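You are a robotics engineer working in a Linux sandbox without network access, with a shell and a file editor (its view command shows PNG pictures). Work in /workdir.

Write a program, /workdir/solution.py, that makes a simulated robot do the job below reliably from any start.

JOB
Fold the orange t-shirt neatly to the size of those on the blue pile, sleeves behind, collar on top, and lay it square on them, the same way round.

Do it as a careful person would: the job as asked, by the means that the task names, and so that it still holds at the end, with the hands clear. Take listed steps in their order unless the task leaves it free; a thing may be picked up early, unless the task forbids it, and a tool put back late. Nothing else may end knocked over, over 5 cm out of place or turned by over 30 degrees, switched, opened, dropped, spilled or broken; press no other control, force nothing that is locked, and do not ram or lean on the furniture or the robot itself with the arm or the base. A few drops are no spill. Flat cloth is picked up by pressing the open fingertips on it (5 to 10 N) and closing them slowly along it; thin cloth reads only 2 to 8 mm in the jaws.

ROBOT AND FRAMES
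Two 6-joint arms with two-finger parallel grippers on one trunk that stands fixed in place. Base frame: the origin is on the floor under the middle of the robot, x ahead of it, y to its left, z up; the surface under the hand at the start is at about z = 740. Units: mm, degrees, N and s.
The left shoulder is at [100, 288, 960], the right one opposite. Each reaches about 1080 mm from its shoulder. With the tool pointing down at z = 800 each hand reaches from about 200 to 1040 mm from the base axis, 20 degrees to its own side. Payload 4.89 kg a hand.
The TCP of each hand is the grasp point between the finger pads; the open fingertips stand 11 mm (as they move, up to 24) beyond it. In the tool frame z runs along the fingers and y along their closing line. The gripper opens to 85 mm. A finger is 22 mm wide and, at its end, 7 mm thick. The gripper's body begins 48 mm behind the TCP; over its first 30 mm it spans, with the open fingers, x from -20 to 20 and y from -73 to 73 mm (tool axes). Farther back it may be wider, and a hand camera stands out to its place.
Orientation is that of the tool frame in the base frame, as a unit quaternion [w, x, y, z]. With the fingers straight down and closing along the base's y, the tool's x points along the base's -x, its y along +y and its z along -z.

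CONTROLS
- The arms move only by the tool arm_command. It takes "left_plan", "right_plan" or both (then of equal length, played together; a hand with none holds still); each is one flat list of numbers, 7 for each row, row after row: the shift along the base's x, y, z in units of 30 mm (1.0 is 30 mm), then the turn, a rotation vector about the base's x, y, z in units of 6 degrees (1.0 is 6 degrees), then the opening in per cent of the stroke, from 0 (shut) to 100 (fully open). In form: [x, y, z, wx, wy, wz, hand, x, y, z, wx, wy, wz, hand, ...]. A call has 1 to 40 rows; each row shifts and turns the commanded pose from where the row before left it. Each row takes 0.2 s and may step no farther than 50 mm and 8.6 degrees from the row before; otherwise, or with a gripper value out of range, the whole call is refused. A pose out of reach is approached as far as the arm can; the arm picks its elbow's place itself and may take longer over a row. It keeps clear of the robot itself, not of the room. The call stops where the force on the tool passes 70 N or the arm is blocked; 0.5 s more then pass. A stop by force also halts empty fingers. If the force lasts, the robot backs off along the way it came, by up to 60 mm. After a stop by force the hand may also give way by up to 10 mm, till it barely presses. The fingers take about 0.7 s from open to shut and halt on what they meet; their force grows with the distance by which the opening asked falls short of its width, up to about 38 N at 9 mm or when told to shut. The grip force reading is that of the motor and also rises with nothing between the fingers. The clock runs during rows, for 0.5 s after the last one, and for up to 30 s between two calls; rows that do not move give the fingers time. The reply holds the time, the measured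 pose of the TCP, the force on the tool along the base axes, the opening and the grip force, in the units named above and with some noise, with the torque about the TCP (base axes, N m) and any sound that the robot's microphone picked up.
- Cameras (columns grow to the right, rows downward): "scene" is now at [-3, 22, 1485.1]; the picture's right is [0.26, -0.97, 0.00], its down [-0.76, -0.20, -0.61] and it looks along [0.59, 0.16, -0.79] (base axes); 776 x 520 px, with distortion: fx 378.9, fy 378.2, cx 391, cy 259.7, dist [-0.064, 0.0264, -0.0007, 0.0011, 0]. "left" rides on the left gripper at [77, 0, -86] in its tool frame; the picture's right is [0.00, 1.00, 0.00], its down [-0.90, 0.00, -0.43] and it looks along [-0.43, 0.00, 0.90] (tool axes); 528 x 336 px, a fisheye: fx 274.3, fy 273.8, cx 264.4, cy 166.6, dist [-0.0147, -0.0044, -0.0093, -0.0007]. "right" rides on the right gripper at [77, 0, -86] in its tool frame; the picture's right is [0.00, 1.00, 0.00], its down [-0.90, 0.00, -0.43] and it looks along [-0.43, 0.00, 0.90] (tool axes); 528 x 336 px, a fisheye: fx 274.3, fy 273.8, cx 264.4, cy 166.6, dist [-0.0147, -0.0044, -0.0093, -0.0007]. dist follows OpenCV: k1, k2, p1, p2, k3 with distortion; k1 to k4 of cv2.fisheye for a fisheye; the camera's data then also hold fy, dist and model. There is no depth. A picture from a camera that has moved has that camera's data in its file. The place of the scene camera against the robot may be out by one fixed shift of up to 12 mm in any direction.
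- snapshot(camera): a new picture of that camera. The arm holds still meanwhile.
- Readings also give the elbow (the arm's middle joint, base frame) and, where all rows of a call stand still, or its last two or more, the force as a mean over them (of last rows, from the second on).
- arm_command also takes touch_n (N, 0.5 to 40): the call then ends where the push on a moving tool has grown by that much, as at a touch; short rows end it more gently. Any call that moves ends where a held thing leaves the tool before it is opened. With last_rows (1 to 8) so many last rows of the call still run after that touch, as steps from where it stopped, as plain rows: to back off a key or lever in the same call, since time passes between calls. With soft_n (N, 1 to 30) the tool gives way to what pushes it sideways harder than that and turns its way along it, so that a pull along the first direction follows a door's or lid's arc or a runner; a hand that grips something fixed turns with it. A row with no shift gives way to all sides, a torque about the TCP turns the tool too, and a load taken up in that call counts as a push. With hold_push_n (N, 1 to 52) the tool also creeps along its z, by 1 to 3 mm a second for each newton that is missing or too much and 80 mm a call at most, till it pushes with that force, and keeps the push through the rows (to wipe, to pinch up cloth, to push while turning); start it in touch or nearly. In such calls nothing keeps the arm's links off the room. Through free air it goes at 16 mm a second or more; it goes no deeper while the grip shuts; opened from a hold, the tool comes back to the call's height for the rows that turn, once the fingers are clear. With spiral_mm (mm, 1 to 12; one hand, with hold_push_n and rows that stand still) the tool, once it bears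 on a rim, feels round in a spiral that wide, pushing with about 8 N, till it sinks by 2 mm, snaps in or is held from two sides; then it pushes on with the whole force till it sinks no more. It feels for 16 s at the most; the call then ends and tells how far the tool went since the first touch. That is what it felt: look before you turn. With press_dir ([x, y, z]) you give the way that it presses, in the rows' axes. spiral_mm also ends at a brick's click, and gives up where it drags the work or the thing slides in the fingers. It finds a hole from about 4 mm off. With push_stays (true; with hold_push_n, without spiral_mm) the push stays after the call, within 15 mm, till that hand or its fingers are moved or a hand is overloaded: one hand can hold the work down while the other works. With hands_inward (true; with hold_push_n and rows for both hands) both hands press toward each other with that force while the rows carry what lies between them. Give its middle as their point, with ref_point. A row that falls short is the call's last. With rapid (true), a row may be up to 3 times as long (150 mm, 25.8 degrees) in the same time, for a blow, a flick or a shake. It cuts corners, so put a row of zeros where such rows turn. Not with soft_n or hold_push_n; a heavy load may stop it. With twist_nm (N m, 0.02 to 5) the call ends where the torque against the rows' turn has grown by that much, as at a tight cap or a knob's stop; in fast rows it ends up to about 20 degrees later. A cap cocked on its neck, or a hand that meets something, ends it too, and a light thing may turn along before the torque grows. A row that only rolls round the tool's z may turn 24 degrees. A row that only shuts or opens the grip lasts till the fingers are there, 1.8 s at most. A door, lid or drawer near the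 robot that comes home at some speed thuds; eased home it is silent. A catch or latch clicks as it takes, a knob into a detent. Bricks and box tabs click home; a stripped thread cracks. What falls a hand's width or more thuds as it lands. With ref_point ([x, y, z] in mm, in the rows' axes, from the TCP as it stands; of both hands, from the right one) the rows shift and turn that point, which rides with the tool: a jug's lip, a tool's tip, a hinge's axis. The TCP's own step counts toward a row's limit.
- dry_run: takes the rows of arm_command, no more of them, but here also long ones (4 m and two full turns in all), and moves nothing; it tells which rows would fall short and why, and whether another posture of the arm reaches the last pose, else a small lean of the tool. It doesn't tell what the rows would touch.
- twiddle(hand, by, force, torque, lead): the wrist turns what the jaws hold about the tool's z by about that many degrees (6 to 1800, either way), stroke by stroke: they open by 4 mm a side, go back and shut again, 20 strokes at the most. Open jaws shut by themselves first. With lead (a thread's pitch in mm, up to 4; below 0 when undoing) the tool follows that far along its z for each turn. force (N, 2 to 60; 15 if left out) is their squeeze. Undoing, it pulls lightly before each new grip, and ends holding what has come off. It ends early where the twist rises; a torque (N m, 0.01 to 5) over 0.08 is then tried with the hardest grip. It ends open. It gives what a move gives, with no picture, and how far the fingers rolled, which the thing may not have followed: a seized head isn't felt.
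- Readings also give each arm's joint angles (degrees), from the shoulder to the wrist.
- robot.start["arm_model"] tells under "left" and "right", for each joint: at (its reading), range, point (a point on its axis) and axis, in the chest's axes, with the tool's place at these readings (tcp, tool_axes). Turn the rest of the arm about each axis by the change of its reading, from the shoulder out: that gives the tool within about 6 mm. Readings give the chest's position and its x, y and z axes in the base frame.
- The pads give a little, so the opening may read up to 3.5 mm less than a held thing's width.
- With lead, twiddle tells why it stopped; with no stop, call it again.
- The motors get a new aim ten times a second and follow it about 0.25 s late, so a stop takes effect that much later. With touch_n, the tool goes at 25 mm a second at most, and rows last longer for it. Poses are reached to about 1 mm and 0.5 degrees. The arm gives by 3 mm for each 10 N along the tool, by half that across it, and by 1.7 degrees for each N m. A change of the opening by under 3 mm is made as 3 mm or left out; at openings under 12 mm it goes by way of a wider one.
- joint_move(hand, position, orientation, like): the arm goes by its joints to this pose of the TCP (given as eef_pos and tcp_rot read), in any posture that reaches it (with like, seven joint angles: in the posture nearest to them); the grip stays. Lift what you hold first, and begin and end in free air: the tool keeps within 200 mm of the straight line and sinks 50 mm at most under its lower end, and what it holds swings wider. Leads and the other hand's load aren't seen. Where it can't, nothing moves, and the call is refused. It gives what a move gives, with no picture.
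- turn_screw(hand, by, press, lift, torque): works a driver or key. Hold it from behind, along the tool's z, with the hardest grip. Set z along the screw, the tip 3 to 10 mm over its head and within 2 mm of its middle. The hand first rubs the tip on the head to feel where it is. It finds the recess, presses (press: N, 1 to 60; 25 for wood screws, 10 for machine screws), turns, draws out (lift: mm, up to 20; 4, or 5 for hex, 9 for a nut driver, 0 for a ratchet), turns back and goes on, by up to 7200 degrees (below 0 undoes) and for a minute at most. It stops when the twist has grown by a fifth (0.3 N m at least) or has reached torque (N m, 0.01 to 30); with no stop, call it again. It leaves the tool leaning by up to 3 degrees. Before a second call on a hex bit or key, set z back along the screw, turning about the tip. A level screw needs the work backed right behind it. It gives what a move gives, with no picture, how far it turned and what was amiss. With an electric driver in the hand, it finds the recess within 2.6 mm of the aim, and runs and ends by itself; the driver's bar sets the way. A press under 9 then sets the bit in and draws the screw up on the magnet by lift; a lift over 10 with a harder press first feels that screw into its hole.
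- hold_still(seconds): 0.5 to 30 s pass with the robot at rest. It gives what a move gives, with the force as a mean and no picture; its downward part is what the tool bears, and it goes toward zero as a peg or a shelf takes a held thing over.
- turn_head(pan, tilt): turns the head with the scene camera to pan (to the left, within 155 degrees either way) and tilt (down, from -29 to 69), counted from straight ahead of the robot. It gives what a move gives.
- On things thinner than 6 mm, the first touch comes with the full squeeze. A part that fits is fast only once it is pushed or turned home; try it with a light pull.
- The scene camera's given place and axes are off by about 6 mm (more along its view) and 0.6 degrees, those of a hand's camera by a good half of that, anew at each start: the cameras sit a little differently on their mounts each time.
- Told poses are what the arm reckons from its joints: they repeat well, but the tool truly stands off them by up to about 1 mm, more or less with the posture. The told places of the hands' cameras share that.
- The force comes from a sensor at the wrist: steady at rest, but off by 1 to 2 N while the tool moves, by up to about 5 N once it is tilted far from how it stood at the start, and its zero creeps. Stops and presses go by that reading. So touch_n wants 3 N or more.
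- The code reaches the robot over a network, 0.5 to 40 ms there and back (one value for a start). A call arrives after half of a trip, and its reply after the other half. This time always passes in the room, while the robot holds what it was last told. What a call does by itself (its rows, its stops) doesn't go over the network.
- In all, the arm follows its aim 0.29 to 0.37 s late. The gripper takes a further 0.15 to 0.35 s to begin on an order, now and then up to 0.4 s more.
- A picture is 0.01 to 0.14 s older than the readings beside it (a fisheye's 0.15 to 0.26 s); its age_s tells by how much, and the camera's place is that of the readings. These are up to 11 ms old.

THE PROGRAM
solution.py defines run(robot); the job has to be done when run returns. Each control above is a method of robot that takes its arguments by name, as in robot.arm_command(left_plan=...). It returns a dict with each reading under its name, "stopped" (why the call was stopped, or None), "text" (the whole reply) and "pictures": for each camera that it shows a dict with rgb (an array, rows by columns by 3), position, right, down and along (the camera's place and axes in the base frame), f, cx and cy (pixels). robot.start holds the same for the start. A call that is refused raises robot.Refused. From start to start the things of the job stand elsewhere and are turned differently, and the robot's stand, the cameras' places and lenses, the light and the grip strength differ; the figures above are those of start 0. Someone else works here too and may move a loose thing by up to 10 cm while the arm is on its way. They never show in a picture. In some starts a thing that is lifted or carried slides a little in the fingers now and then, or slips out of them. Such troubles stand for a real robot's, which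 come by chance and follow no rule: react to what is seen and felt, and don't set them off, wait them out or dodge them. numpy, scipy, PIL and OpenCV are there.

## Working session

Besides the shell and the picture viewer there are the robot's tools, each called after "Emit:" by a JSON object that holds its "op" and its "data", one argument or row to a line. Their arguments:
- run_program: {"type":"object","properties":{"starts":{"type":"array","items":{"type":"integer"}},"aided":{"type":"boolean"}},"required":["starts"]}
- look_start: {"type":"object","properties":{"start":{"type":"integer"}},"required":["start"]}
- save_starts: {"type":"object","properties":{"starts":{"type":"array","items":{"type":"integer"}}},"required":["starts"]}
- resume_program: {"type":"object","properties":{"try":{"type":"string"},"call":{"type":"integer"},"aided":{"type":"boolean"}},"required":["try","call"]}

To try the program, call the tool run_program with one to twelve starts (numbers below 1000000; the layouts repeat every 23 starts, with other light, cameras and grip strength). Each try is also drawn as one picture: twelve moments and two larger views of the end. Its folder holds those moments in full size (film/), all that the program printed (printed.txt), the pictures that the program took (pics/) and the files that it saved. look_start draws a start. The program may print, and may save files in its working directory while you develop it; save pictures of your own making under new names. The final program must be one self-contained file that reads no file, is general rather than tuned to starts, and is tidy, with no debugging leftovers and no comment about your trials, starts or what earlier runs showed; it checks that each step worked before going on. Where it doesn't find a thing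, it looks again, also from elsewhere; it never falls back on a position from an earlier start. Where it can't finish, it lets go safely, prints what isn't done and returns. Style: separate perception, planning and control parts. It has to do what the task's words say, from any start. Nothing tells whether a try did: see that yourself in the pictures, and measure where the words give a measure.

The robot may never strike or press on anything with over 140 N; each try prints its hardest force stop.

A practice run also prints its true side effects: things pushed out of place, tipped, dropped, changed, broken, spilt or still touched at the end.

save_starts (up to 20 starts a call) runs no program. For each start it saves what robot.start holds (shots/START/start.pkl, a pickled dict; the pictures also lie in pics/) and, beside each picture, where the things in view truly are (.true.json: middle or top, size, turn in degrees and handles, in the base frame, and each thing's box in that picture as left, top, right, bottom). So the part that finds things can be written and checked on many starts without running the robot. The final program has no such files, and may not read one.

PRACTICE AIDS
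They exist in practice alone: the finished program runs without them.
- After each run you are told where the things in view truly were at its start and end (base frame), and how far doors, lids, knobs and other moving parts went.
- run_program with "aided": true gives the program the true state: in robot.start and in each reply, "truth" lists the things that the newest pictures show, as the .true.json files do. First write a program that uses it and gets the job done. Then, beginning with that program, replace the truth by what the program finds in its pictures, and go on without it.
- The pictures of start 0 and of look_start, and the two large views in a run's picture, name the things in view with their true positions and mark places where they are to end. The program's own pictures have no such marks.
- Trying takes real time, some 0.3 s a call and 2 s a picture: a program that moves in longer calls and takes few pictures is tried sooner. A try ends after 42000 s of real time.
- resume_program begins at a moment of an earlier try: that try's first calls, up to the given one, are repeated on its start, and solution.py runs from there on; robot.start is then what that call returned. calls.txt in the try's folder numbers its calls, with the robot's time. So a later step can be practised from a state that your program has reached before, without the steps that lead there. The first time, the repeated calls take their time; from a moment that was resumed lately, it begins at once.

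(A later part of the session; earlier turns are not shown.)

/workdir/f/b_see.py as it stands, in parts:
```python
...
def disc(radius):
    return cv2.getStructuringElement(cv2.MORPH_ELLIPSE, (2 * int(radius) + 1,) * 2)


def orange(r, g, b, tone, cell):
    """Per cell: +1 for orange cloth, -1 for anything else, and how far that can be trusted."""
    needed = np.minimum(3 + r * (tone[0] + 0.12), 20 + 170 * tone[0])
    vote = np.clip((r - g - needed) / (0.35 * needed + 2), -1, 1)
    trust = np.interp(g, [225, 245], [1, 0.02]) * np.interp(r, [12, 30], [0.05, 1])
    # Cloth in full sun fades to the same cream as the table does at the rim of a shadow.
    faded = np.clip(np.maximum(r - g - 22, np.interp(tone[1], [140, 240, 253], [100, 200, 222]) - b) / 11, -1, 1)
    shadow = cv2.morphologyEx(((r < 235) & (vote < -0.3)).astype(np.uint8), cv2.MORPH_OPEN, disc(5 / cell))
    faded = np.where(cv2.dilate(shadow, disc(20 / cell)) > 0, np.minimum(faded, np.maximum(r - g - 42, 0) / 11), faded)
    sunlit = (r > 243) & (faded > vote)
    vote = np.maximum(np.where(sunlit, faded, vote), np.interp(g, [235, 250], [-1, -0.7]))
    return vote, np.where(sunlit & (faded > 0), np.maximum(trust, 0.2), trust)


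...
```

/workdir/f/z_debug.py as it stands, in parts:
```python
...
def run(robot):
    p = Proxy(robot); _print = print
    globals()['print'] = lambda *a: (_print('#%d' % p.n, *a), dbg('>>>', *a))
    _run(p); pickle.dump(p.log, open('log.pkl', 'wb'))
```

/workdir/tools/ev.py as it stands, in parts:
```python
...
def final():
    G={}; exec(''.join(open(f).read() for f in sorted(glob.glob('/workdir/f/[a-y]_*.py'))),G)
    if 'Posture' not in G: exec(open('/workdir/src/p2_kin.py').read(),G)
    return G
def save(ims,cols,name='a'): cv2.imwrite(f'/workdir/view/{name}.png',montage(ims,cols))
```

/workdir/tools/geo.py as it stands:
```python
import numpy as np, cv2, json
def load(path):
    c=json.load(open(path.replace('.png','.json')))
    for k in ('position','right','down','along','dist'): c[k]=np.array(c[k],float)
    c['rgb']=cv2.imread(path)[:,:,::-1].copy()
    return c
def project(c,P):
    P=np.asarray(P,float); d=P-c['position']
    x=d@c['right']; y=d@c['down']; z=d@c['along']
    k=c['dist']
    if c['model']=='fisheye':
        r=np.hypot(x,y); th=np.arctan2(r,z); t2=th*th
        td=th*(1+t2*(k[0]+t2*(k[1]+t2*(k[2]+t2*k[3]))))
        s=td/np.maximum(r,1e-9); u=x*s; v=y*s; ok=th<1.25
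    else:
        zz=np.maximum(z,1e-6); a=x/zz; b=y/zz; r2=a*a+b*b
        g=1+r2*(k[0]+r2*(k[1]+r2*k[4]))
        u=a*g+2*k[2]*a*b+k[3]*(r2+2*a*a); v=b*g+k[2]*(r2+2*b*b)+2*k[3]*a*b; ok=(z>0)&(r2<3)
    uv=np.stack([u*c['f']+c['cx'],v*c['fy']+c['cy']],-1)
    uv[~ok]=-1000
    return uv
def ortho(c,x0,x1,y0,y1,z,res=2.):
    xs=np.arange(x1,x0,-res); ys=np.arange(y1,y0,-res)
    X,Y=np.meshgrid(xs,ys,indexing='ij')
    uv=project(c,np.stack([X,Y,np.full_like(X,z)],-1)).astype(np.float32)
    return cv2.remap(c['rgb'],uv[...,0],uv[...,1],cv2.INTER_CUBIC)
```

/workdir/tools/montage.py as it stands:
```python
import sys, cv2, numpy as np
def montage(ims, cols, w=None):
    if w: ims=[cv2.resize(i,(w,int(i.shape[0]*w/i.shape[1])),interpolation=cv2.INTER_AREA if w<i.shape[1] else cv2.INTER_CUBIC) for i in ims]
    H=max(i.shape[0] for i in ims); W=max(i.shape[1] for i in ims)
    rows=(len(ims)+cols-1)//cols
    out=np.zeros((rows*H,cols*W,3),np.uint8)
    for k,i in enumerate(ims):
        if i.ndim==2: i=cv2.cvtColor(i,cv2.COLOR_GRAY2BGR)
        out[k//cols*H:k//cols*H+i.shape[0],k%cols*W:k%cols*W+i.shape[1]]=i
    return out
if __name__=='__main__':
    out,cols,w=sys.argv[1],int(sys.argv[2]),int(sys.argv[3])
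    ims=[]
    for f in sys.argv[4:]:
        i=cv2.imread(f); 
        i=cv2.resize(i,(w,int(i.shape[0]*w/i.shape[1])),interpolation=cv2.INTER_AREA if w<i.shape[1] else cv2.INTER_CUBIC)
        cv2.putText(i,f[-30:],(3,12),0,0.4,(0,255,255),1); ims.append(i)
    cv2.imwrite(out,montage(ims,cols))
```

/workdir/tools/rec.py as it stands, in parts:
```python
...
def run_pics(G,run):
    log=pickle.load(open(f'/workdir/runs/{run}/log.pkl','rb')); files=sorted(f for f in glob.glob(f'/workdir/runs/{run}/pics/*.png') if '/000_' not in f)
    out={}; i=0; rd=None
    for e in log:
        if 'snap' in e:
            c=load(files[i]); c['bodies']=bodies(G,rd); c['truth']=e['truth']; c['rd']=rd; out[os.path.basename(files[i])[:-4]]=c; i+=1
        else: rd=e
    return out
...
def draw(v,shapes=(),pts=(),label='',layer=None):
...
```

```bash
cd /workdir && ls runs && cat tools/ev.py && cat tools/show.py && cat runs/022_start26/debug.txt | cut -c1-250; ls runs/022_start26 runs/022_start26/pics
```

```text
003_start0
004_start14
004_start15
005_start14
005_start15
006_start13
006_start5
007_start13
007_start5
008_start5
009_start5
010_start5
011_start5
012_start5
013_start100
013_start101
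013_start102
013_start103
013_start92
013_start93
013_start94
013_start95
013_start96
013_start97
013_start98
013_start99
014_start104
014_start105
014_start106
014_start107
014_start108
014_start109
014_start110
014_start111
014_start112
014_start113
014_start114
015_start5
016_start13
016_start8
017_start8
018_start13
019_start8
020_start8
021_start27
021_start30
022_start26
022_start34
import sys,glob,numpy as np,cv2,pickle,os
sys.path.insert(0,'/workdir/tools')
from rec import bodies,run_pics,draw,start_pics
from surv import surveys,truth,mosaic
from montage import montage
from geo import load
np.set_printoptions(precision=2,suppress=True,linewidth=200)
def final():
    G={}; exec(''.join(open(f).read() for f in sorted(glob.glob('/workdir/f/[a-y]_*.py'))),G)
    if 'Posture' not in G: exec(open('/workdir/src/p2_kin.py').read(),G)
    return G
def save(ims,cols,name='a'): cv2.imwrite(f'/workdir/view/{name}.png',montage(ims,cols))
"""show.py run call... [-c cols] [-w width]: montage of a run's pictures; call numbers as in debug.txt (k-th call), or 'all'"""
import sys,glob,pickle; sys.path.insert(0,'/workdir/tools')
from ev import *
a=sys.argv[1:]; cols=int(a.pop(a.index('-c')+1)) if '-c' in a else 3; w=int(a.pop(a.index('-w')+1)) if '-w' in a else 528
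a=[x for x in a if x[0]!='-']; ims=[]
for x in a:
    if '_' in x and 'start' in x:
        run=x; fs=sorted(glob.glob(f'/workdir/runs/{run}/pics/*.png'),key=lambda f:int(os.path.basename(f).split('_')[0]))
        log=pickle.load(open(f'/workdir/runs/{run}/log.pkl','rb')); 
        first=0 if 'time_s' in log[0] and open(f'/workdir/runs/{run}/solution.py').read().count('resume driver') else 1
        ks=[i+first for i,l in enumerate(log) if 'snap' in l]; table=dict(zip(ks,fs[len(fs)-len(ks):])); continue
    for k in (ks if x=='all' else [k for k in ks if int(x.split(':')[0])<=k<=int(x.split(':')[-1])]):
        f=table[k]; im=cv2.imread(f); im=cv2.resize(im,(w,w*336//528),interpolation=cv2.INTER_CUBIC)
        cv2.putText(im,run+' #%d '%k+os.path.basename(f)[:-4],(4,14),0,.5,(255,0,0)); ims.append(im)
save(ims,cols)
#1 survey/turn_head t1.3 W3  | [578,512,979] y-0 l0 F[0.0,-0.2,0.0] w85.2 | [636,-61,981] y0 l0 F[-0.1,-0.1,-0.1] w85.2
#2 survey/look t2.8 W6  | [655,331,1156] y0 l13 F[-0.2,0.1,0.1] w85.2 | [655,-329,1157] y0 l13 F[-0.6,0.3,-0.1] w85.2
      truth [[522,333,742],[581,274,745],[572,218,741],[554,397,741]] neck [691.0, 263.0, 749.0] top 828.0
      find_table (342,1.17e+03,-502,908)
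      find_pile [644.7,-72.7]
#6 measure_pile/look t4.7 W16  | [655,329,1156] y-0 l13 F[0.1,0.1,-0.3] w85.2 | [681,-73,1036] y-0 l13 F[-0.9,0.4,-0.3] w85.2
      seam_depth -0.00924
      seam_depth 0.0659
      measure_pile F(646,-69,196.3)
#8 take_corner t6.5 W21  | [609,396,1037] y-0 l13 F[-0.2,0.0,0.2] w85.2 | [519,-450,1059] y0 l0 F[-0.3,0.8,0.2] w85.2
#10 take_corner/pinch t8.4 W27  | [546,885,820] y92 l0 F[-0.3,0.5,-0.3] w39.6 | [520,-449,1060] y0 l0 F[0.0,0.4,0.1] w85.2
>>> Setback: the cloth's tip is not where it was.
#12 recover/release t10.4 W34  | [538,877,931] y92 l0 F[0.0,0.4,-0.2] w23.5 | [520,-449,1060] y0 l0 F[0.0,1.1,-0.1] w85.2
#13 survey/turn_head t11.4 W37  | [538,877,931] y92 l0 F[-0.3,0.0,0.0] w23.5 | [519,-449,1060] y0 l0 F[-0.3,0.7,-0.5] w85.2
#14 survey/look t13.4 W42  | [656,329,1156] y-0 l13 F[0.0,-0.4,0.0] w85.2 | [656,-331,1156] y0 l13 F[-0.3,-0.2,-0.1] w85.2
      find_pile [646.2,-73.3]
#18 take_corner t15.0 W51  | [611,386,1037] y0 l13 F[-0.1,-0.5,-0.3] w85.2 | [520,-449,1060] y0 l0 F[-0.7,0.0,-0.9] w85.2
#20 take_corner/pinch t17.3 W59  | [542,882,823] y84 l0 F[0.1,-0.4,0.3] w40.1 | [520,-449,1060] y0 l0 F[0.6,-0.2,-0.1] w85.2
>>> Setback: the cloth's tip is not where it was.
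#22 recover/release t19.3 W65  | [533,874,932] y84 l0 F[0.3,0.0,-0.4] w24.0 | [520,-449,1060] y0 l0 F[-0.2,0.3,-0.3] w85.2
>>> Not done: the shirt does not lie folded on the pile.
#23 leave t20.9 W70  | [520,451,1060] y-0 l0 F[0.8,0.3,-0.3] w24.0 | [520,-450,1060] y-0 l0 F[-0.2,0.3,0.3] w85.2
runs/022_start26:
calls.txt
debug.txt
film
film.png
log.pkl
pics
printed.txt
solution.py

runs/022_start26/pics:
000_left.json
000_left.png
000_right.json
000_right.png
000_scene.json
000_scene.png
003_left.json
003_left.png
004_right.json
004_right.png
005_scene.json
005_scene.png
007_right.json
007_right.png
009_left.json
009_left.png
012_left.json
012_left.png
017_left.json
017_left.png
018_right.json
018_right.png
019_scene.json
019_scene.png
021_left.json
021_left.png
023_left.json
023_left.png
```

```bash
cd /workdir && cat /tmp/m1.py; echo ------; cat /tmp/c2.py; echo -----; cat /tmp/p1.py; cat tools/tables.json | head -c 1500
```

```text
import sys; sys.path.insert(0,'/workdir/tools')
from ev import *
G=final(); ims=[]
A=run_pics(G,'021_start30'); B=run_pics(G,'021_start27')
def two(pics,c,r,label,cell=1.5,h=4):
    v=G['TopView'](pics,G['around'](np.array(c,float),r),None,height=h,cell=r/130)
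    print(label,[np.round(G['balanced'](p['rgb'])[1],2) for p in pics])
    ims.extend([draw(v,layer=0,label=label),draw(v)])
two([A['009_right']],(830,-50),160,'30 close')
two([A['009_right'],A['003_left'],A['004_right'],A['005_scene']],(830,-50),160,'30 all')
two([A['012_right']],(840,-140),100,'30 aim')
two([A['072_left']],(640,-60),330,'30 lay')
two([A['061_left']],(600,120),100,'30 aim2')
two([B['009_left']],(780,-40),160,'27 close')
two([B['012_left']],(700,40),100,'27 aim')
two([B['046_left']],(800,30),300,'27 hem L')
two([B['047_right']],(800,30),300,'27 hem R')
two([B['050_left']],(710,250),100,'27 aim hem')
two([B['069_left']],(780,30),300,'27 halved')
two([B['153_right']],(780,30),330,'27 lay3')
save(ims,6)
------
import sys; sys.path.insert(0,'/workdir/tools')
from ev import *
G=final(); ims=[]
for n,p in surveys(G).items():
    sh,pl=truth(p); c=np.array(sh['centre'][:2]); k=3 if c[1]>pl['centre'][1] else 4; t=G['find_table'](p[:3])
    c0=G['TopView'](p[:3],t,t,height=15,cell=4).blob().mean(0)
    v=G['TopView']([p[k]]+p[:2],G['around'](c,190),t,height=6); pts=v.blob(); m=pts.mean(0); free=np.array([0,1 if k==3 else -1])
    far=pts[np.argmax(np.linalg.norm(pts-m,axis=1)+.25*(pts-m)@free)]; print(n,(c0-c).round(),len(pts)*4,(far-sh['own_corners'][3][:2]).round(),end=' | ')
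    ims+= [draw(v,layer=0,label=str(n)),draw(v,pts=[far])]
save(ims,8)
-----
import sys; sys.path.insert(0,'/workdir/tools')
from ev import *
G=final()
fo=G['fit_outline']; rec=[]
def spy(v,shape,*a):
    f,s=fo(v,shape,*a); rec.append(s); return f,s
G['fit_outline']=spy
for n,p in surveys(G).items():
    sh,pl=truth(p); t=G['find_table'](p[:3]); q=G['find_pile'](p[:3],t); s=G['find_shirt'](p[:3],t)
    k=4 if sh['centre'][1]>pl['centre'][1] else 3; rec.clear(); m=G['measure_pile'](p[k],q); sc=max(rec)
    tr=G['track_pile'](p[:3],m) if m else None
    print(n,np.round(t).astype(int),(q-pl['centre'][:2]).round(),(s.mean(0)-sh['centre'][:2]).round(),len(s)*9,m and ((m.origin-pl['centre'][:2]).round(),round(G['wrap'](m.turn-pl.get('turn',pl.get('yaw',0))+90),1)),round(sc,2),tr is m)
{"0": [292, 1122, -557, 842], "1": [447, 1247, -602, 797], "2": [497, 1307, -757, 647], "3": [347, 1152, -507, 887], "4": [597, 1397, -752, 642], "5": [342, 1157, -707, 702], "6": [447, 1272, -797, 607], "7": [207, 1012, -667, 757], "8": [207, 997, -757, 647], "9": [497, 1332, -762, 642], "10": [202, 992, -852, 567], "11": [397, 1207, -752, 652], "12": [247, 1067, -502, 897], "13": [397, 1212, -742, 667], "14": [297, 1112, -747, 657], "15": [197, 997, -857, 552], "16": [247, 1057, -712, 702], "17": [352, 1167, -707, 702], "18": [200, 997, -652, 752], "19": [652, 1452, -657, 747], "20": [257, 1047, -602, 807], "21": [200, 1000, -700, 700], "22": [547, 1372, -607, 807]}
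```

```bash
cd /workdir && cat > /tmp/a1.py <<'E'
import sys; sys.path.insert(0,'/workdir/tools')
from ev import *
G=final(); A=run_pics(G,'022_start26'); print(list(A))
t=(342,1170,-502,908)
v=G['TopView']([A['009_left']],t,t,height=6,cell=3)
ims=[cv2.cvtColor(A['009_left']['rgb'],cv2.COLOR_RGB2BGR),draw(v,layer=0),draw(v)]
save(ims,3)
E
python3 /tmp/a1.py; cat tools/rec.py tools/surv.py
```

```text
['003_left', '004_right', '005_scene', '007_right', '009_left', '012_left', '017_left', '018_right', '019_scene', '021_left', '023_left']
"""pictures of a run with the robot's bodies attached"""
import sys,glob,pickle,os,json,numpy as np,cv2
sys.path.insert(0,'/workdir/tools')
from geo import load
def lib(*names):
    G={}; exec(''.join(open(f'/workdir/src/{n}.py').read() for n in names),G); return G
OLD=lib('p0_head','p1_see','p2_kin')
def bodies(G,rd):
    out=[]; G=OLD
    for h in ('left','right'):
        q=rd[h+'_tcp_rot']; R=G['Rotation'].from_quat([*q[1:],q[0]])
        out+=G['Posture'](h,np.array(rd[h+'_eef_pos'])+23*R.apply([0,0,1]),R).rods(rd[h+'_gripper_width'])
    return out
def run_pics(G,run):
    log=pickle.load(open(f'/workdir/runs/{run}/log.pkl','rb')); files=sorted(f for f in glob.glob(f'/workdir/runs/{run}/pics/*.png') if '/000_' not in f)
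    out={}; i=0; rd=None
    for e in log:
        if 'snap' in e:
            c=load(files[i]); c['bodies']=bodies(G,rd); c['truth']=e['truth']; c['rd']=rd; out[os.path.basename(files[i])[:-4]]=c; i+=1
        else: rd=e
    return out
def start_pics(G,n):
    s=pickle.load(open(f'/workdir/shots/{n}/start.pkl','rb')); b=bodies(G,s)
    for c in s['pictures'].values(): c['bodies']=b
    return s
def draw(v,shapes=(),pts=(),label='',layer=None):
    m=v.map
    im=np.dstack([128-100*np.abs(m)+200*np.clip(-m,0,1)*.3,128-100*np.abs(m)+100*np.clip(m,0,1),128-100*np.abs(m)+220*np.clip(m,0,1)]).astype(np.uint8)
    if layer is not None: im=v.layers[layer][0][:,:,::-1].clip(0,255).astype(np.uint8).copy()
    for p in shapes:
        for q in p: cv2.circle(im,tuple(((q-v.corner)/v.cell).round().astype(int)[::-1].tolist()),1,(0,255,0),-1)
    for q in pts: cv2.circle(im,tuple(((np.array(q[:2])-v.corner)/v.cell).round().astype(int)[::-1].tolist()),3,(255,255,255),-1)
    im=im[::-1,::-1].copy(); cv2.putText(im,label,(4,12),0,.42,(0,255,255)); return im
import sys,glob,numpy as np,cv2,pickle
sys.path.insert(0,'/workdir/tools')
from rec import *
from montage import montage
def surveys(G):
    out={}
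    for r in sorted(glob.glob('/workdir/runs/01[34]_start*')):
        n=int(r.split('start')[1])
        if n==113: continue
        out[n%23]=list(run_pics(G,r.split('/')[-1]).values())
    return dict(sorted(out.items()))
def mosaic(v):
    W=np.array([l[2] for l in v.layers]); C=np.array([l[0] for l in v.layers]); k=W.argmax(0)
    im=np.take_along_axis(C,k[None,...,None],0)[0]*(W.max(0)>0)[...,None]
    return im[...,::-1].astype(np.uint8).copy()
if __name__=='__main__':
    G=lib('p0_head','p1_see','p2_kin'); ims=[]
    for n,p in surveys(G).items():
        v=G['TopView'](p[:3],(100,1500,-1000,1000),judge=lambda c,w:(c[...,0]*0,c[...,0]*0+1),height=0,cell=5)
        im=mosaic(v)[::-1,::-1].copy(); cv2.putText(im,str(n),(4,16),0,.6,(0,255,255)); ims.append(im)
    cv2.imwrite('/workdir/view/a.png',montage(ims,4))
def truth(p):
    sh=pl=None
    for c in p:
        T=c['truth']; T=T['things'] if isinstance(T,dict) else T
        for t in T or []:
            if 'orange' in t['name']: sh=t
            elif t['centre'][2]>765: pl=t
    return sh,pl
```

View /workdir/view/a.png

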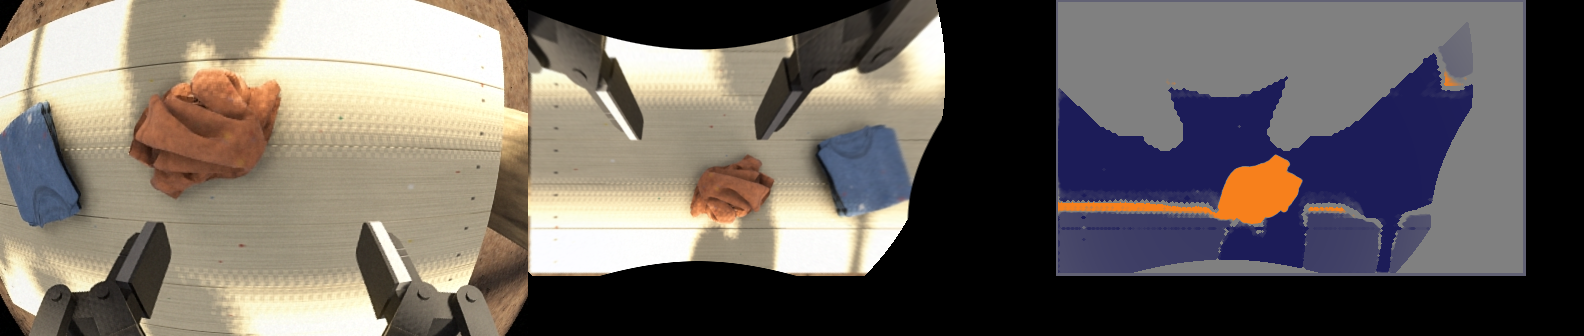

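```bash
cd /workdir && cat > /tmp/a2.py <<'E'
import sys; sys.path.insert(0,'/workdir/tools')
from ev import *
G=final(); A=run_pics(G,'022_start26')
print(G['balanced'](A['009_left']['rgb'])[1])
v=G['TopView']([A['009_left']],(440,640,560,700),None,height=6,cell=3)
c=v.layers[0][0]
for i in range(0,c.shape[0],2): print(440+3*i,c[i,20].round(),c[i].mean(0).round(),c[i,:,2].std().round(1),v.layers[0][1][i,20].round(2))
import glob
for r in sorted(glob.glob('runs/*')):
    print(r[5:],len(glob.glob(r+'/pics/*.png')),os.path.exists(r+'/log.pkl'),end=' | ')
E
python3 /tmp/a2.py
```

```text
(np.float32(0.06756287), np.float32(246.8255))
440 [255. 254. 256.] [254. 254. 254.] 1.1 -0.7
446 [253. 254. 254.] [254. 254. 255.] 0.9 -0.7
452 [255. 255. 255.] [254. 254. 255.] 1.2 -0.7
458 [254. 254. 254.] [254. 254. 254.] 1.2 -0.7
464 [254. 254. 255.] [254. 254. 255.] 1.1 -0.7
470 [255. 255. 253.] [254. 254. 253.] 1.2 -0.7
476 [255. 255. 252.] [254. 254. 252.] 1.2 -0.7
482 [231. 219. 191.] [229. 217. 190.] 2.3 -1.0
488 [254. 253. 238.] [254. 253. 240.] 1.6 -0.7
494 [253. 253. 242.] [254. 254. 244.] 1.4 -0.7
500 [255. 254. 242.] [254. 254. 241.] 1.6 -0.7
506 [254. 255. 232.] [254. 254. 231.] 1.1 -0.7
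512 [255. 255. 229.] [254. 254. 229.] 1.9 -0.7
518 [254. 253. 220.] [254. 253. 221.] 2.7 -0.7
524 [255. 255. 224.] [254. 253. 222.] 2.4 -0.7
530 [255. 252. 216.] [254. 250. 212.] 2.2 -0.41
536 [253. 244. 203.] [253. 244. 202.] 2.4 0.82
542 [252. 240. 196.] [253. 243. 200.] 4.2 1.0
548 [252. 238. 195.] [253. 241. 198.] 3.3 1.0
554 [252. 238. 195.] [251. 235. 191.] 3.3 1.0
560 [246. 229. 185.] [247. 230. 185.] 3.4 0.0
566 [243. 224. 180.] [240. 220. 176.] 5.3 0.0
572 [239. 220. 176.] [238. 218. 174.] 5.7 -0.92
578 [228. 209. 166.] [230. 210. 168.] 2.6 -0.91
584 [229. 208. 168.] [220. 200. 161.] 7.6 -0.86
590 [220. 199. 160.] [221. 201. 162.] 5.2 -0.88
596 [194. 176. 143.] [197. 178. 145.] 3.3 -0.98
602 [199. 181. 150.] [194. 177. 146.] 5.7 -0.99
608 [189. 171. 144.] [186. 170. 141.] 3.1 -1.0
614 [170. 156. 129.] [171. 157. 130.] 3.2 -1.0
620 [186. 171. 144.] [178. 164. 138.] 4.8 -1.0
626 [173. 159. 135.] [171. 158. 134.] 1.3 -1.0
632 [168. 156. 134.] [175. 162. 139.] 3.4 -1.0
638 [173. 160. 138.] [170. 157. 135.] 1.6 -1.0
003_start0 4 False | 004_start14 31 True | 004_start15 51 True | 005_start14 62 True | 005_start15 62 True | 006_start13 54 True | 006_start5 54 True | 007_start13 54 True | 007_start5 54 True | 008_start5 19 True | 009_start5 25 True | 010_start5 31 True | 011_start5 24 True | 012_start5 32 True | 013_start100 8 True | 013_start101 8 True | 013_start102 8 True | 013_start103 8 True | 013_start92 8 True | 013_start93 8 True | 013_start94 8 True | 013_start95 8 True | 013_start96 8 True | 013_start97 8 True | 013_start98 8 True | 013_start99 8 True | 014_start104 8 True | 014_start105 8 True | 014_start106 8 True | 014_start107 8 True | 014_start108 8 True | 014_start109 8 True | 014_start110 8 True | 014_start111 8 True | 014_start112 8 True | 014_start113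 3 False | 014_start114 8 True | 015_start5 4 True | 016_start13 32 True | 016_start8 54 True | 017_start8 21 True | 018_start13 21 True | 019_start8 8 True | 020_start8 15 True | 021_start27 42 True | 021_start30 21 True | 022_start26 14 True | 022_start34 32 True | 
```

```bash
cd /workdir && cp -r f old/f_1420 && python3 - <<'E'
p='f/b_see.py'; s=open(p).read()
s=s.replace('''def orange(r, g, b, tone, cell):''','''def shadow_rim(shadow, light, cell):
    """A shadow with its soft rim: the cells near it, and those in which the light rises steadily from there."""
    light = cv2.GaussianBlur(light, (0, 0), 3 / cell)
    reached = cv2.dilate(shadow, disc(18 / cell)) > 0
    for _ in range(5):
        reached |= light > cv2.erode(np.where(reached, light, 999), disc(12 / cell)) + 3
    return reached


def orange(r, g, b, tone, cell):''')
s=s.replace("np.where(cv2.dilate(shadow, disc(20 / cell)) > 0, np.minimum","np.where(shadow_rim(shadow, b, cell), np.minimum")
open(p,'w').write(s)
E
cat > /tmp/a3.py <<'E'
import sys; sys.path.insert(0,'/workdir/tools')
from ev import *
import json
from multiprocessing import Pool
G=final()
O={}; exec(''.join(open(f).read() for f in sorted(glob.glob('/workdir/old/f_1420/[a-y]_*.py'))),O)
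T=json.load(open('/workdir/tools/tables.json'))
def one(run):
    cv2.setNumThreads(1); out=[]
    try: A=run_pics(G,run)
    except Exception as e: return []
    t=T[str(int(run.split('start')[1])%23)]
    for k,p in A.items():
        a=G['TopView']([p],t,t,height=4,cell=3); b=O['TopView']([p],t,t,height=4,cell=3)
        m1,m0=a.map>0.1,b.map>0.1; c=a.layers[0][0]
        cream=(m1&(c[...,0]>243)&(c[...,0]-c[...,1]<40)).sum()*9
        out.append((run,k,int((m0&~m1).sum()*9),int((m1&~m0).sum()*9),int(cream)))
    return out
runs=[os.path.basename(r) for r in sorted(glob.glob('/workdir/runs/*')) if os.path.exists(r+'/log.pkl')]
with Pool(4) as P: R=sum(P.map(one,runs),[])
pickle.dump(R,open('/tmp/a3.pkl','wb')); print(len(R))
print('lost'); [print(r) for r in sorted(R,key=lambda r:-r[2])[:24]]
print('cream'); [print(r) for r in sorted(R,key=lambda r:-r[4])[:24]]
E
nproc; time python3 /tmp/a3.py
```

```text
2
753
lost
('022_start26', '005_scene', 57096, 0, 432)
('022_start26', '019_scene', 56871, 0, 279)
('005_start15', '047_scene', 55683, 0, 28467)
('005_start15', '014_scene', 51237, 0, 9027)
('005_start15', '111_scene', 48501, 0, 10746)
('004_start15', '007_scene', 47052, 0, 20457)
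('004_start15', '013_scene', 44991, 0, 2349)
('005_start15', '028_scene', 44001, 0, 55971)
('005_start15', '026_scene', 42795, 0, 12564)
('004_start15', '024_scene', 39501, 0, 12276)
('016_start8', '119_left', 39168, 0, 18315)
('005_start15', '090_scene', 37872, 0, 7488)
('004_start15', '028_scene', 36153, 0, 3897)
('004_start15', '071_scene', 34812, 0, 3330)
('005_start15', '003_scene', 34596, 0, 5994)
('005_start15', '053_scene', 33984, 0, 3726)
('004_start15', '111_scene', 33498, 0, 2808)
('004_start15', '115_scene', 33282, 0, 2781)
('004_start15', '067_scene', 32724, 0, 6246)
('005_start15', '045_scene', 32274, 0, 7380)
('005_start15', '017_scene', 31086, 0, 3924)
('004_start15', '041_scene', 29817, 0, 6903)
('005_start15', '119_scene', 29619, 0, 2961)
('005_start15', '094_scene', 29592, 0, 2511)
cream
('018_start13', '058_scene', 12348, 0, 175914)
('005_start15', '065_scene', 26199, 0, 159327)
('005_start15', '067_scene', 24525, 0, 137385)
('007_start13', '040_scene', 17100, 0, 120933)
('018_start13', '066_scene', 10737, 0, 105291)
('006_start13', '039_scene', 22005, 0, 100791)
('006_start13', '025_scene', 14922, 0, 93492)
('021_start27', '046_left', 6867, 0, 68670)
('021_start27', '107_left', 2052, 0, 65133)
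('005_start15', '028_scene', 44001, 0, 55971)
('018_start13', '060_right', 4509, 0, 52065)
('021_start27', '069_left', 5607, 0, 51903)
('018_start13', '059_left', 3834, 0, 50337)
('007_start13', '108_left', 4446, 0, 48879)
('005_start14', '048_scene', 8388, 0, 47133)
('022_start34', '047_left', 8793, 0, 46287)
('021_start27', '129_left', 5733, 0, 45207)
('021_start30', '072_left', 11457, 0, 44055)
('021_start27', '065_left', 5157, 0, 43200)
('007_start13', '065_scene', 10719, 0, 42174)
('018_start13', '087_scene', 12294, 0, 40122)
('018_start13', '081_scene', 11835, 0, 40086)
('021_start27', '125_left', 6192, 0, 39555)
('018_start13', '075_scene', 11124, 0, 39069)
real	0m26.931s
user	0m51.460s
sys	0m1.450s
```

```bash
cd /workdir && cat > /tmp/a4.py <<'E'
import sys; sys.path.insert(0,'/workdir/tools')
from ev import *
import json
G=final()
O={}; exec(''.join(open(f).read() for f in sorted(glob.glob('/workdir/old/f_1420/[a-y]_*.py'))),O)
T=json.load(open('/workdir/tools/tables.json'))
R=[r for r in pickle.load(open('/tmp/a3.pkl','rb')) if 'scene' not in r[1]]
col=int(sys.argv[1]); lo,hi=int(sys.argv[2]),int(sys.argv[3]); seen={}; L=[]
for r in sorted(R,key=lambda r:-r[col]):
    s=r[0].split('start')[1]; seen[s]=seen.get(s,0)+1
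    if seen[s]<=4: L.append(r)
ims=[]; C={}
for run,k,*_ in L[lo:hi]:
    p=C.setdefault(run,run_pics(G,run))[k]; t=T[str(int(run.split('start')[1])%23)]
    c=p['position']+p['along']*(740-p['position'][2])/p['along'][2]; r=min(1.0*(p['position'][2]-740)+40,520)
    a=G['TopView']([p],G['around'](c,r),t,height=4,cell=r/150); b=O['TopView']([p],G['around'](c,r),t,height=4,cell=r/150)
    ims+=[draw(a,layer=0,label=run+' '+k),draw(b,label='old'),draw(a,label='new')]
save(ims,6)
E
python3 /tmp/a4.py 2 0 10
```

```text
(no output)
```

View /workdir/view/a.png

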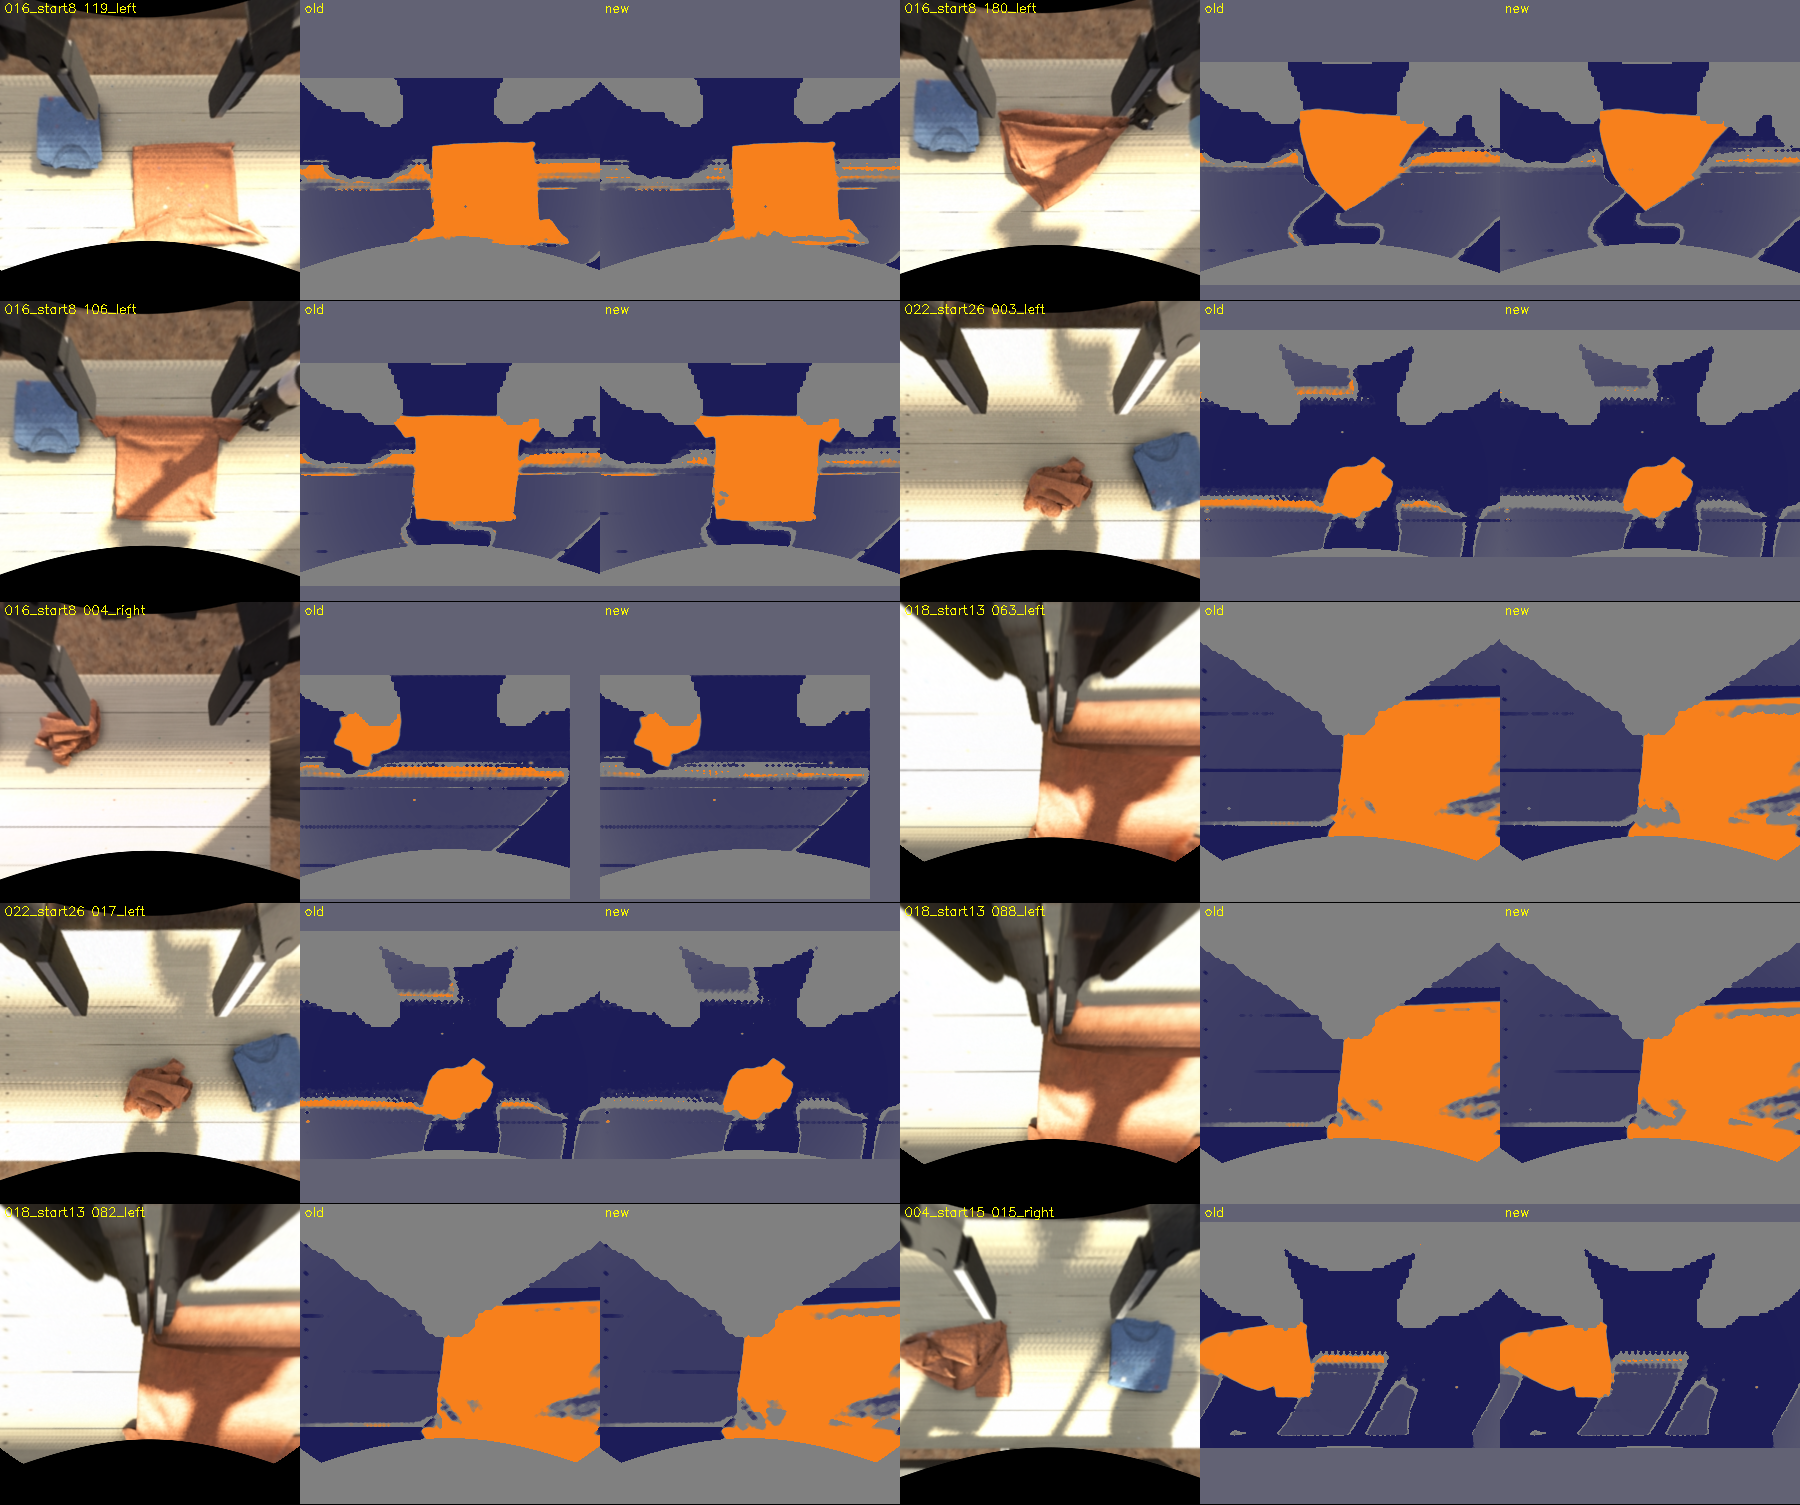

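```bash
cd /workdir && cat > /tmp/a5.py <<'E'
import sys; sys.path.insert(0,'/workdir/tools')
from ev import *
import matplotlib
E
python3 /tmp/a5.py 2>&1 | tail -1; cat > /tmp/a5.py <<'E'
import sys; sys.path.insert(0,'/workdir/tools')
from ev import *
G=final(); A=run_pics(G,'016_start8')
p=A['119_left']; print(p['position'],G['balanced'](p['rgb'])[1])
c0=p['position']+p['along']*(740-p['position'][2])/p['along'][2]; print(c0)
v=G['TopView']([p],(300,800,-500,200),None,height=4,cell=4)
c=v.layers[0][0]
for i in range(10,100,2): print(300+4*i,c[i,10:25].mean(0).round(),v.layers[0][1][i,10:25].mean().round(2),'   ',c[i,90:105].mean(0).round())
E
python3 /tmp/a5.py
```

```text
ModuleNotFoundError: No module named 'matplotlib'
[ 616.9   59.3 1240.4] (np.float32(0.06850381), np.float32(250.12956))
[741.61  51.56 740.  ]
340 [212. 201. 166.] -0.73     [0. 0. 0.]
348 [235. 227. 198.] -0.71     [0. 0. 0.]
356 [250. 244. 218.] -0.49     [0. 0. 0.]
364 [253. 251. 229.] -0.52     [0. 0. 0.]
372 [254. 253. 239.] -0.56     [0. 0. 0.]
380 [255. 254. 246.] -0.66     [0. 0. 0.]
388 [254. 255. 250.] -0.7     [0. 0. 0.]
396 [255. 255. 253.] -0.7     [0. 0. 0.]
404 [254. 254. 254.] -0.7     [0. 0. 0.]
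412 [255. 254. 254.] -0.7     [110.  75.  53.]
420 [254. 255. 255.] -0.7     [254. 199. 137.]
428 [255. 255. 254.] -0.7     [255. 236. 175.]
436 [255. 255. 255.] -0.7     [255. 245. 185.]
444 [254. 255. 255.] -0.7     [254. 232. 170.]
452 [254. 255. 255.] -0.7     [254. 207. 144.]
460 [255. 255. 255.] -0.7     [254. 200. 137.]
468 [255. 255. 251.] -0.7     [254. 204. 141.]
476 [252. 250. 239.] -0.71     [254. 217. 154.]
484 [254. 254. 254.] -0.7     [255. 229. 167.]
492 [254. 254. 254.] -0.7     [254. 223. 160.]
500 [254. 254. 254.] -0.7     [254. 204. 141.]
508 [255. 255. 255.] -0.7     [253. 182. 121.]
516 [255. 255. 255.] -0.7     [253. 187. 124.]
524 [255. 255. 255.] -0.7     [254. 194. 129.]
532 [254. 254. 254.] -0.7     [253. 197. 133.]
540 [255. 255. 255.] -0.7     [254. 201. 139.]
548 [255. 255. 255.] -0.7     [255. 207. 152.]
556 [255. 255. 253.] -0.7     [254. 202. 140.]
564 [255. 254. 251.] -0.7     [254. 209. 144.]
572 [254. 254. 253.] -0.7     [254. 206. 144.]
580 [254. 254. 249.] -0.7     [254. 200. 140.]
588 [254. 254. 244.] -0.7     [254. 196. 133.]
596 [255. 254. 242.] -0.7     [254. 192. 130.]
604 [254. 254. 236.] -0.7     [254. 194. 132.]
612 [255. 255. 232.] -0.7     [254. 186. 121.]
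620 [255. 255. 233.] -0.7     [255. 188. 124.]
628 [255. 255. 225.] -0.67     [254. 177. 120.]
636 [255. 255. 218.] -0.03     [254. 174. 113.]
644 [254. 255. 212.] 0.46     [254. 168. 108.]
652 [255. 255. 215.] 0.0     [254. 168. 108.]
660 [255. 255. 212.] 0.0     [253. 165. 106.]
668 [255. 251. 203.] 0.0     [252. 161. 104.]
676 [252. 236. 190.] 1.0     [242. 152.  99.]
684 [254. 240. 193.] 0.07     [251. 161. 105.]
692 [252. 235. 190.] 0.0     [233. 145.  95.]
```

```bash
cd /workdir && cat > /tmp/a6.py <<'E'
import sys; sys.path.insert(0,'/workdir/tools')
from ev import *
import json
G=final(); T=json.load(open('/workdir/tools/tables.json')); done=set()
for r in sorted(glob.glob('/workdir/runs/*'))[::-1]:
    run=os.path.basename(r); n=int(run.split('start')[1])
    if n in done or not os.path.exists(r+'/log.pkl'): continue
    done.add(n)
    try: A=run_pics(G,run)
    except Exception: continue
    t=T[str(n%23)]; row=''
    for cam in ('left','right'):
        P=[]; tones=[]
        for k,p in A.items():
            if cam not in k: continue
            v=G['TopView']([p],t,t,height=4,cell=4); c,vote,w=v.layers[0]
            ok=(w>0)&G['inside'](t,v.xy,40)&(cv2.morphologyEx(c[...,2],cv2.MORPH_GRADIENT,G['disc'](1))<14); P.append(c[ok]); tones.append(G['balanced'](p['rgb'])[1])
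        if not P: continue
        r_,g,b=np.vstack(P).T; q=b/np.maximum(g,1)
        f=lambda m,pc:' '.join('%.2f'%x for x in np.percentile(q[m],pc)) if m.sum()>15 else ' '.join(['----']*len(pc))
        row+=' | shade %s pen %s cloth %s sun %.0f'%(f((r_>60)&(r_<200)&(g>.85*r_)&(g<1.03*r_)&(q<1),[50]),f((r_>228)&(r_<248)&(r_-g<26)&(q<1),[5,50]),f((r_>250)&(g>185)&(g<218),[50,95]),np.median([x[1] for x in tones]))
    print('%3d'%n,row)
E
python3 /tmp/a6.py
```

```text
 34  | shade 0.86 pen 0.77 0.94 cloth 0.73 0.80 sun 247 | shade 0.85 pen 0.78 0.95 cloth 0.72 0.80 sun 243
 26  | shade 0.86 pen 0.79 0.81 cloth ---- ---- sun 247 | shade 0.86 pen 0.80 0.81 cloth ---- ---- sun 243
 30  | shade 0.83 pen 0.94 0.99 cloth 0.72 0.75 sun 253 | shade 0.82 pen 0.79 0.95 cloth 0.70 0.73 sun 253
 27  | shade 0.80 pen 0.92 1.00 cloth 0.73 0.76 sun 254 | shade 0.82 pen 0.86 0.97 cloth 0.75 0.79 sun 246
  8  | shade 0.95 pen 0.85 0.89 cloth 0.78 0.84 sun 243 | shade 0.91 pen 0.83 0.85 cloth 0.74 0.78 sun 241
 13  | shade 0.88 pen 0.80 0.81 cloth 0.75 0.78 sun 253 | shade 0.89 pen 0.80 0.85 cloth 0.75 0.78 sun 248
  5 
114  | shade 0.85 pen 0.98 1.00 cloth ---- ---- sun 253 | shade 0.87 pen 0.97 0.98 cloth ---- ---- sun 253
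112  | shade 0.80 pen 0.91 0.97 cloth 0.68 0.74 sun 252 | shade 0.80 pen 0.97 0.99 cloth 0.74 0.76 sun 248
111  | shade 0.86 pen ---- ---- cloth ---- ---- sun 254 | shade 0.84 pen ---- ---- cloth ---- ---- sun 254
110  | shade 0.86 pen ---- ---- cloth ---- ---- sun 255 | shade 0.87 pen ---- ---- cloth ---- ---- sun 254
109  | shade 0.87 pen ---- ---- cloth ---- ---- sun 253 | shade 0.87 pen ---- ---- cloth ---- ---- sun 252
108  | shade 0.85 pen 0.89 0.97 cloth ---- ---- sun 254 | shade 0.83 pen 0.87 0.91 cloth ---- ---- sun 241
107  | shade 0.78 pen 1.00 1.00 cloth 0.69 0.70 sun 255 | shade 0.79 pen 0.96 0.99 cloth 0.72 0.74 sun 248
106  | shade 0.80 pen 0.95 0.98 cloth ---- ---- sun 251 | shade 0.81 pen 0.96 0.96 cloth ---- ---- sun 255
105  | shade 0.90 pen ---- ---- cloth ---- ---- sun 254 | shade 0.83 pen 0.96 0.99 cloth ---- ---- sun 252
104  | shade 0.77 pen 0.89 0.98 cloth 0.69 0.72 sun 248 | shade 0.82 pen 0.88 0.90 cloth 0.66 0.72 sun 239
 99  | shade 0.80 pen 0.89 0.95 cloth 0.69 0.74 sun 249 | shade 0.82 pen 0.93 0.94 cloth 0.78 0.83 sun 246
 98  | shade 0.79 pen 0.81 0.98 cloth ---- ---- sun 250 | shade 0.84 pen 0.91 0.95 cloth ---- ---- sun 248
 97  | shade 0.90 pen 0.83 0.84 cloth 0.73 0.77 sun 242 | shade 0.94 pen 0.86 0.89 cloth ---- ---- sun 226
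 96  | shade 0.80 pen ---- ---- cloth ---- ---- sun 252 | shade 0.81 pen ---- ---- cloth ---- ---- sun 254
 95  | shade 0.87 pen 0.85 0.96 cloth ---- ---- sun 245 | shade 0.88 pen 0.82 0.91 cloth ---- ---- sun 244
 94  | shade 0.84 pen 0.90 1.00 cloth 0.73 0.75 sun 253 | shade 0.83 pen 1.00 1.00 cloth 0.65 0.68 sun 254
 93  | shade 0.80 pen 0.81 0.85 cloth 0.70 0.72 sun 254 | shade 0.80 pen 0.87 0.96 cloth 0.66 0.78 sun 250
 92  | shade 0.89 pen 0.85 0.96 cloth 0.79 0.82 sun 247 | shade 0.83 pen 0.88 0.92 cloth 0.68 0.72 sun 244
103  | shade 0.82 pen 0.86 0.96 cloth 0.74 0.77 sun 249 | shade 0.80 pen 0.86 0.91 cloth ---- ---- sun 219
102  | shade 0.83 pen 0.88 0.91 cloth 0.75 0.80 sun 237 | shade 0.87 pen 0.95 0.98 cloth 0.76 0.81 sun 246
101  | shade 0.81 pen 0.95 0.98 cloth 0.74 0.76 sun 253 | shade 0.82 pen 0.90 0.94 cloth 0.73 0.76 sun 246
100  | shade 0.83 pen 0.93 0.94 cloth ---- ---- sun 251 | shade 0.81 pen ---- ---- cloth ---- ---- sun 250
 15  | shade 0.91 pen 0.83 0.84 cloth 0.69 0.71 sun 243 | shade 0.88 pen 0.80 0.82 cloth ---- ---- sun 238
 14  | shade 0.83 pen 0.98 1.00 cloth ---- ---- sun 252 | shade 0.82 pen 0.99 0.99 cloth ---- ---- sun 255
```

```bash
cd /workdir && python3 - <<'E'
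p='f/b_see.py'; s=open(p).read()
a=s.index('def shadow_rim'); b=s.index('def orange')
s=s[:a]+'''def shadow_rim(shadow, pale, light, cell):
    """A shadow with its soft rim: the cells near it, and the pale ones in which the light rises steadily from there."""
    light = cv2.GaussianBlur(light, (0, 0), 3 / cell)
    shadow = cv2.morphologyEx(shadow.astype(np.uint8), cv2.MORPH_OPEN, disc(5 / cell))
    reached = shadow > 0
    for _ in range(5):
        reached |= pale & (light > cv2.erode(np.where(reached, light, 999), disc(18 / cell)) + 2)
    return reached | (cv2.dilate(shadow, disc(18 / cell)) > 0)


'''+s[b:]
s=s.replace('''    shadow = cv2.morphologyEx(((r < 235) & (vote < -0.3)).astype(np.uint8), cv2.MORPH_OPEN, disc(5 / cell))
    faded = np.where(shadow_rim(shadow, b, cell), np''','''    doubtful = shadow_rim((r > 20) & (r < 235) & (vote < -0.3), (r - g < 28) & (b > 0.765 * g), b, cell)
    faded = np.where(doubtful, np''')
open(p,'w').write(s)
E
python3 /tmp/a3.py >/dev/null; python3 /tmp/a4.py 2 0 10
```

```text
(no output)
```

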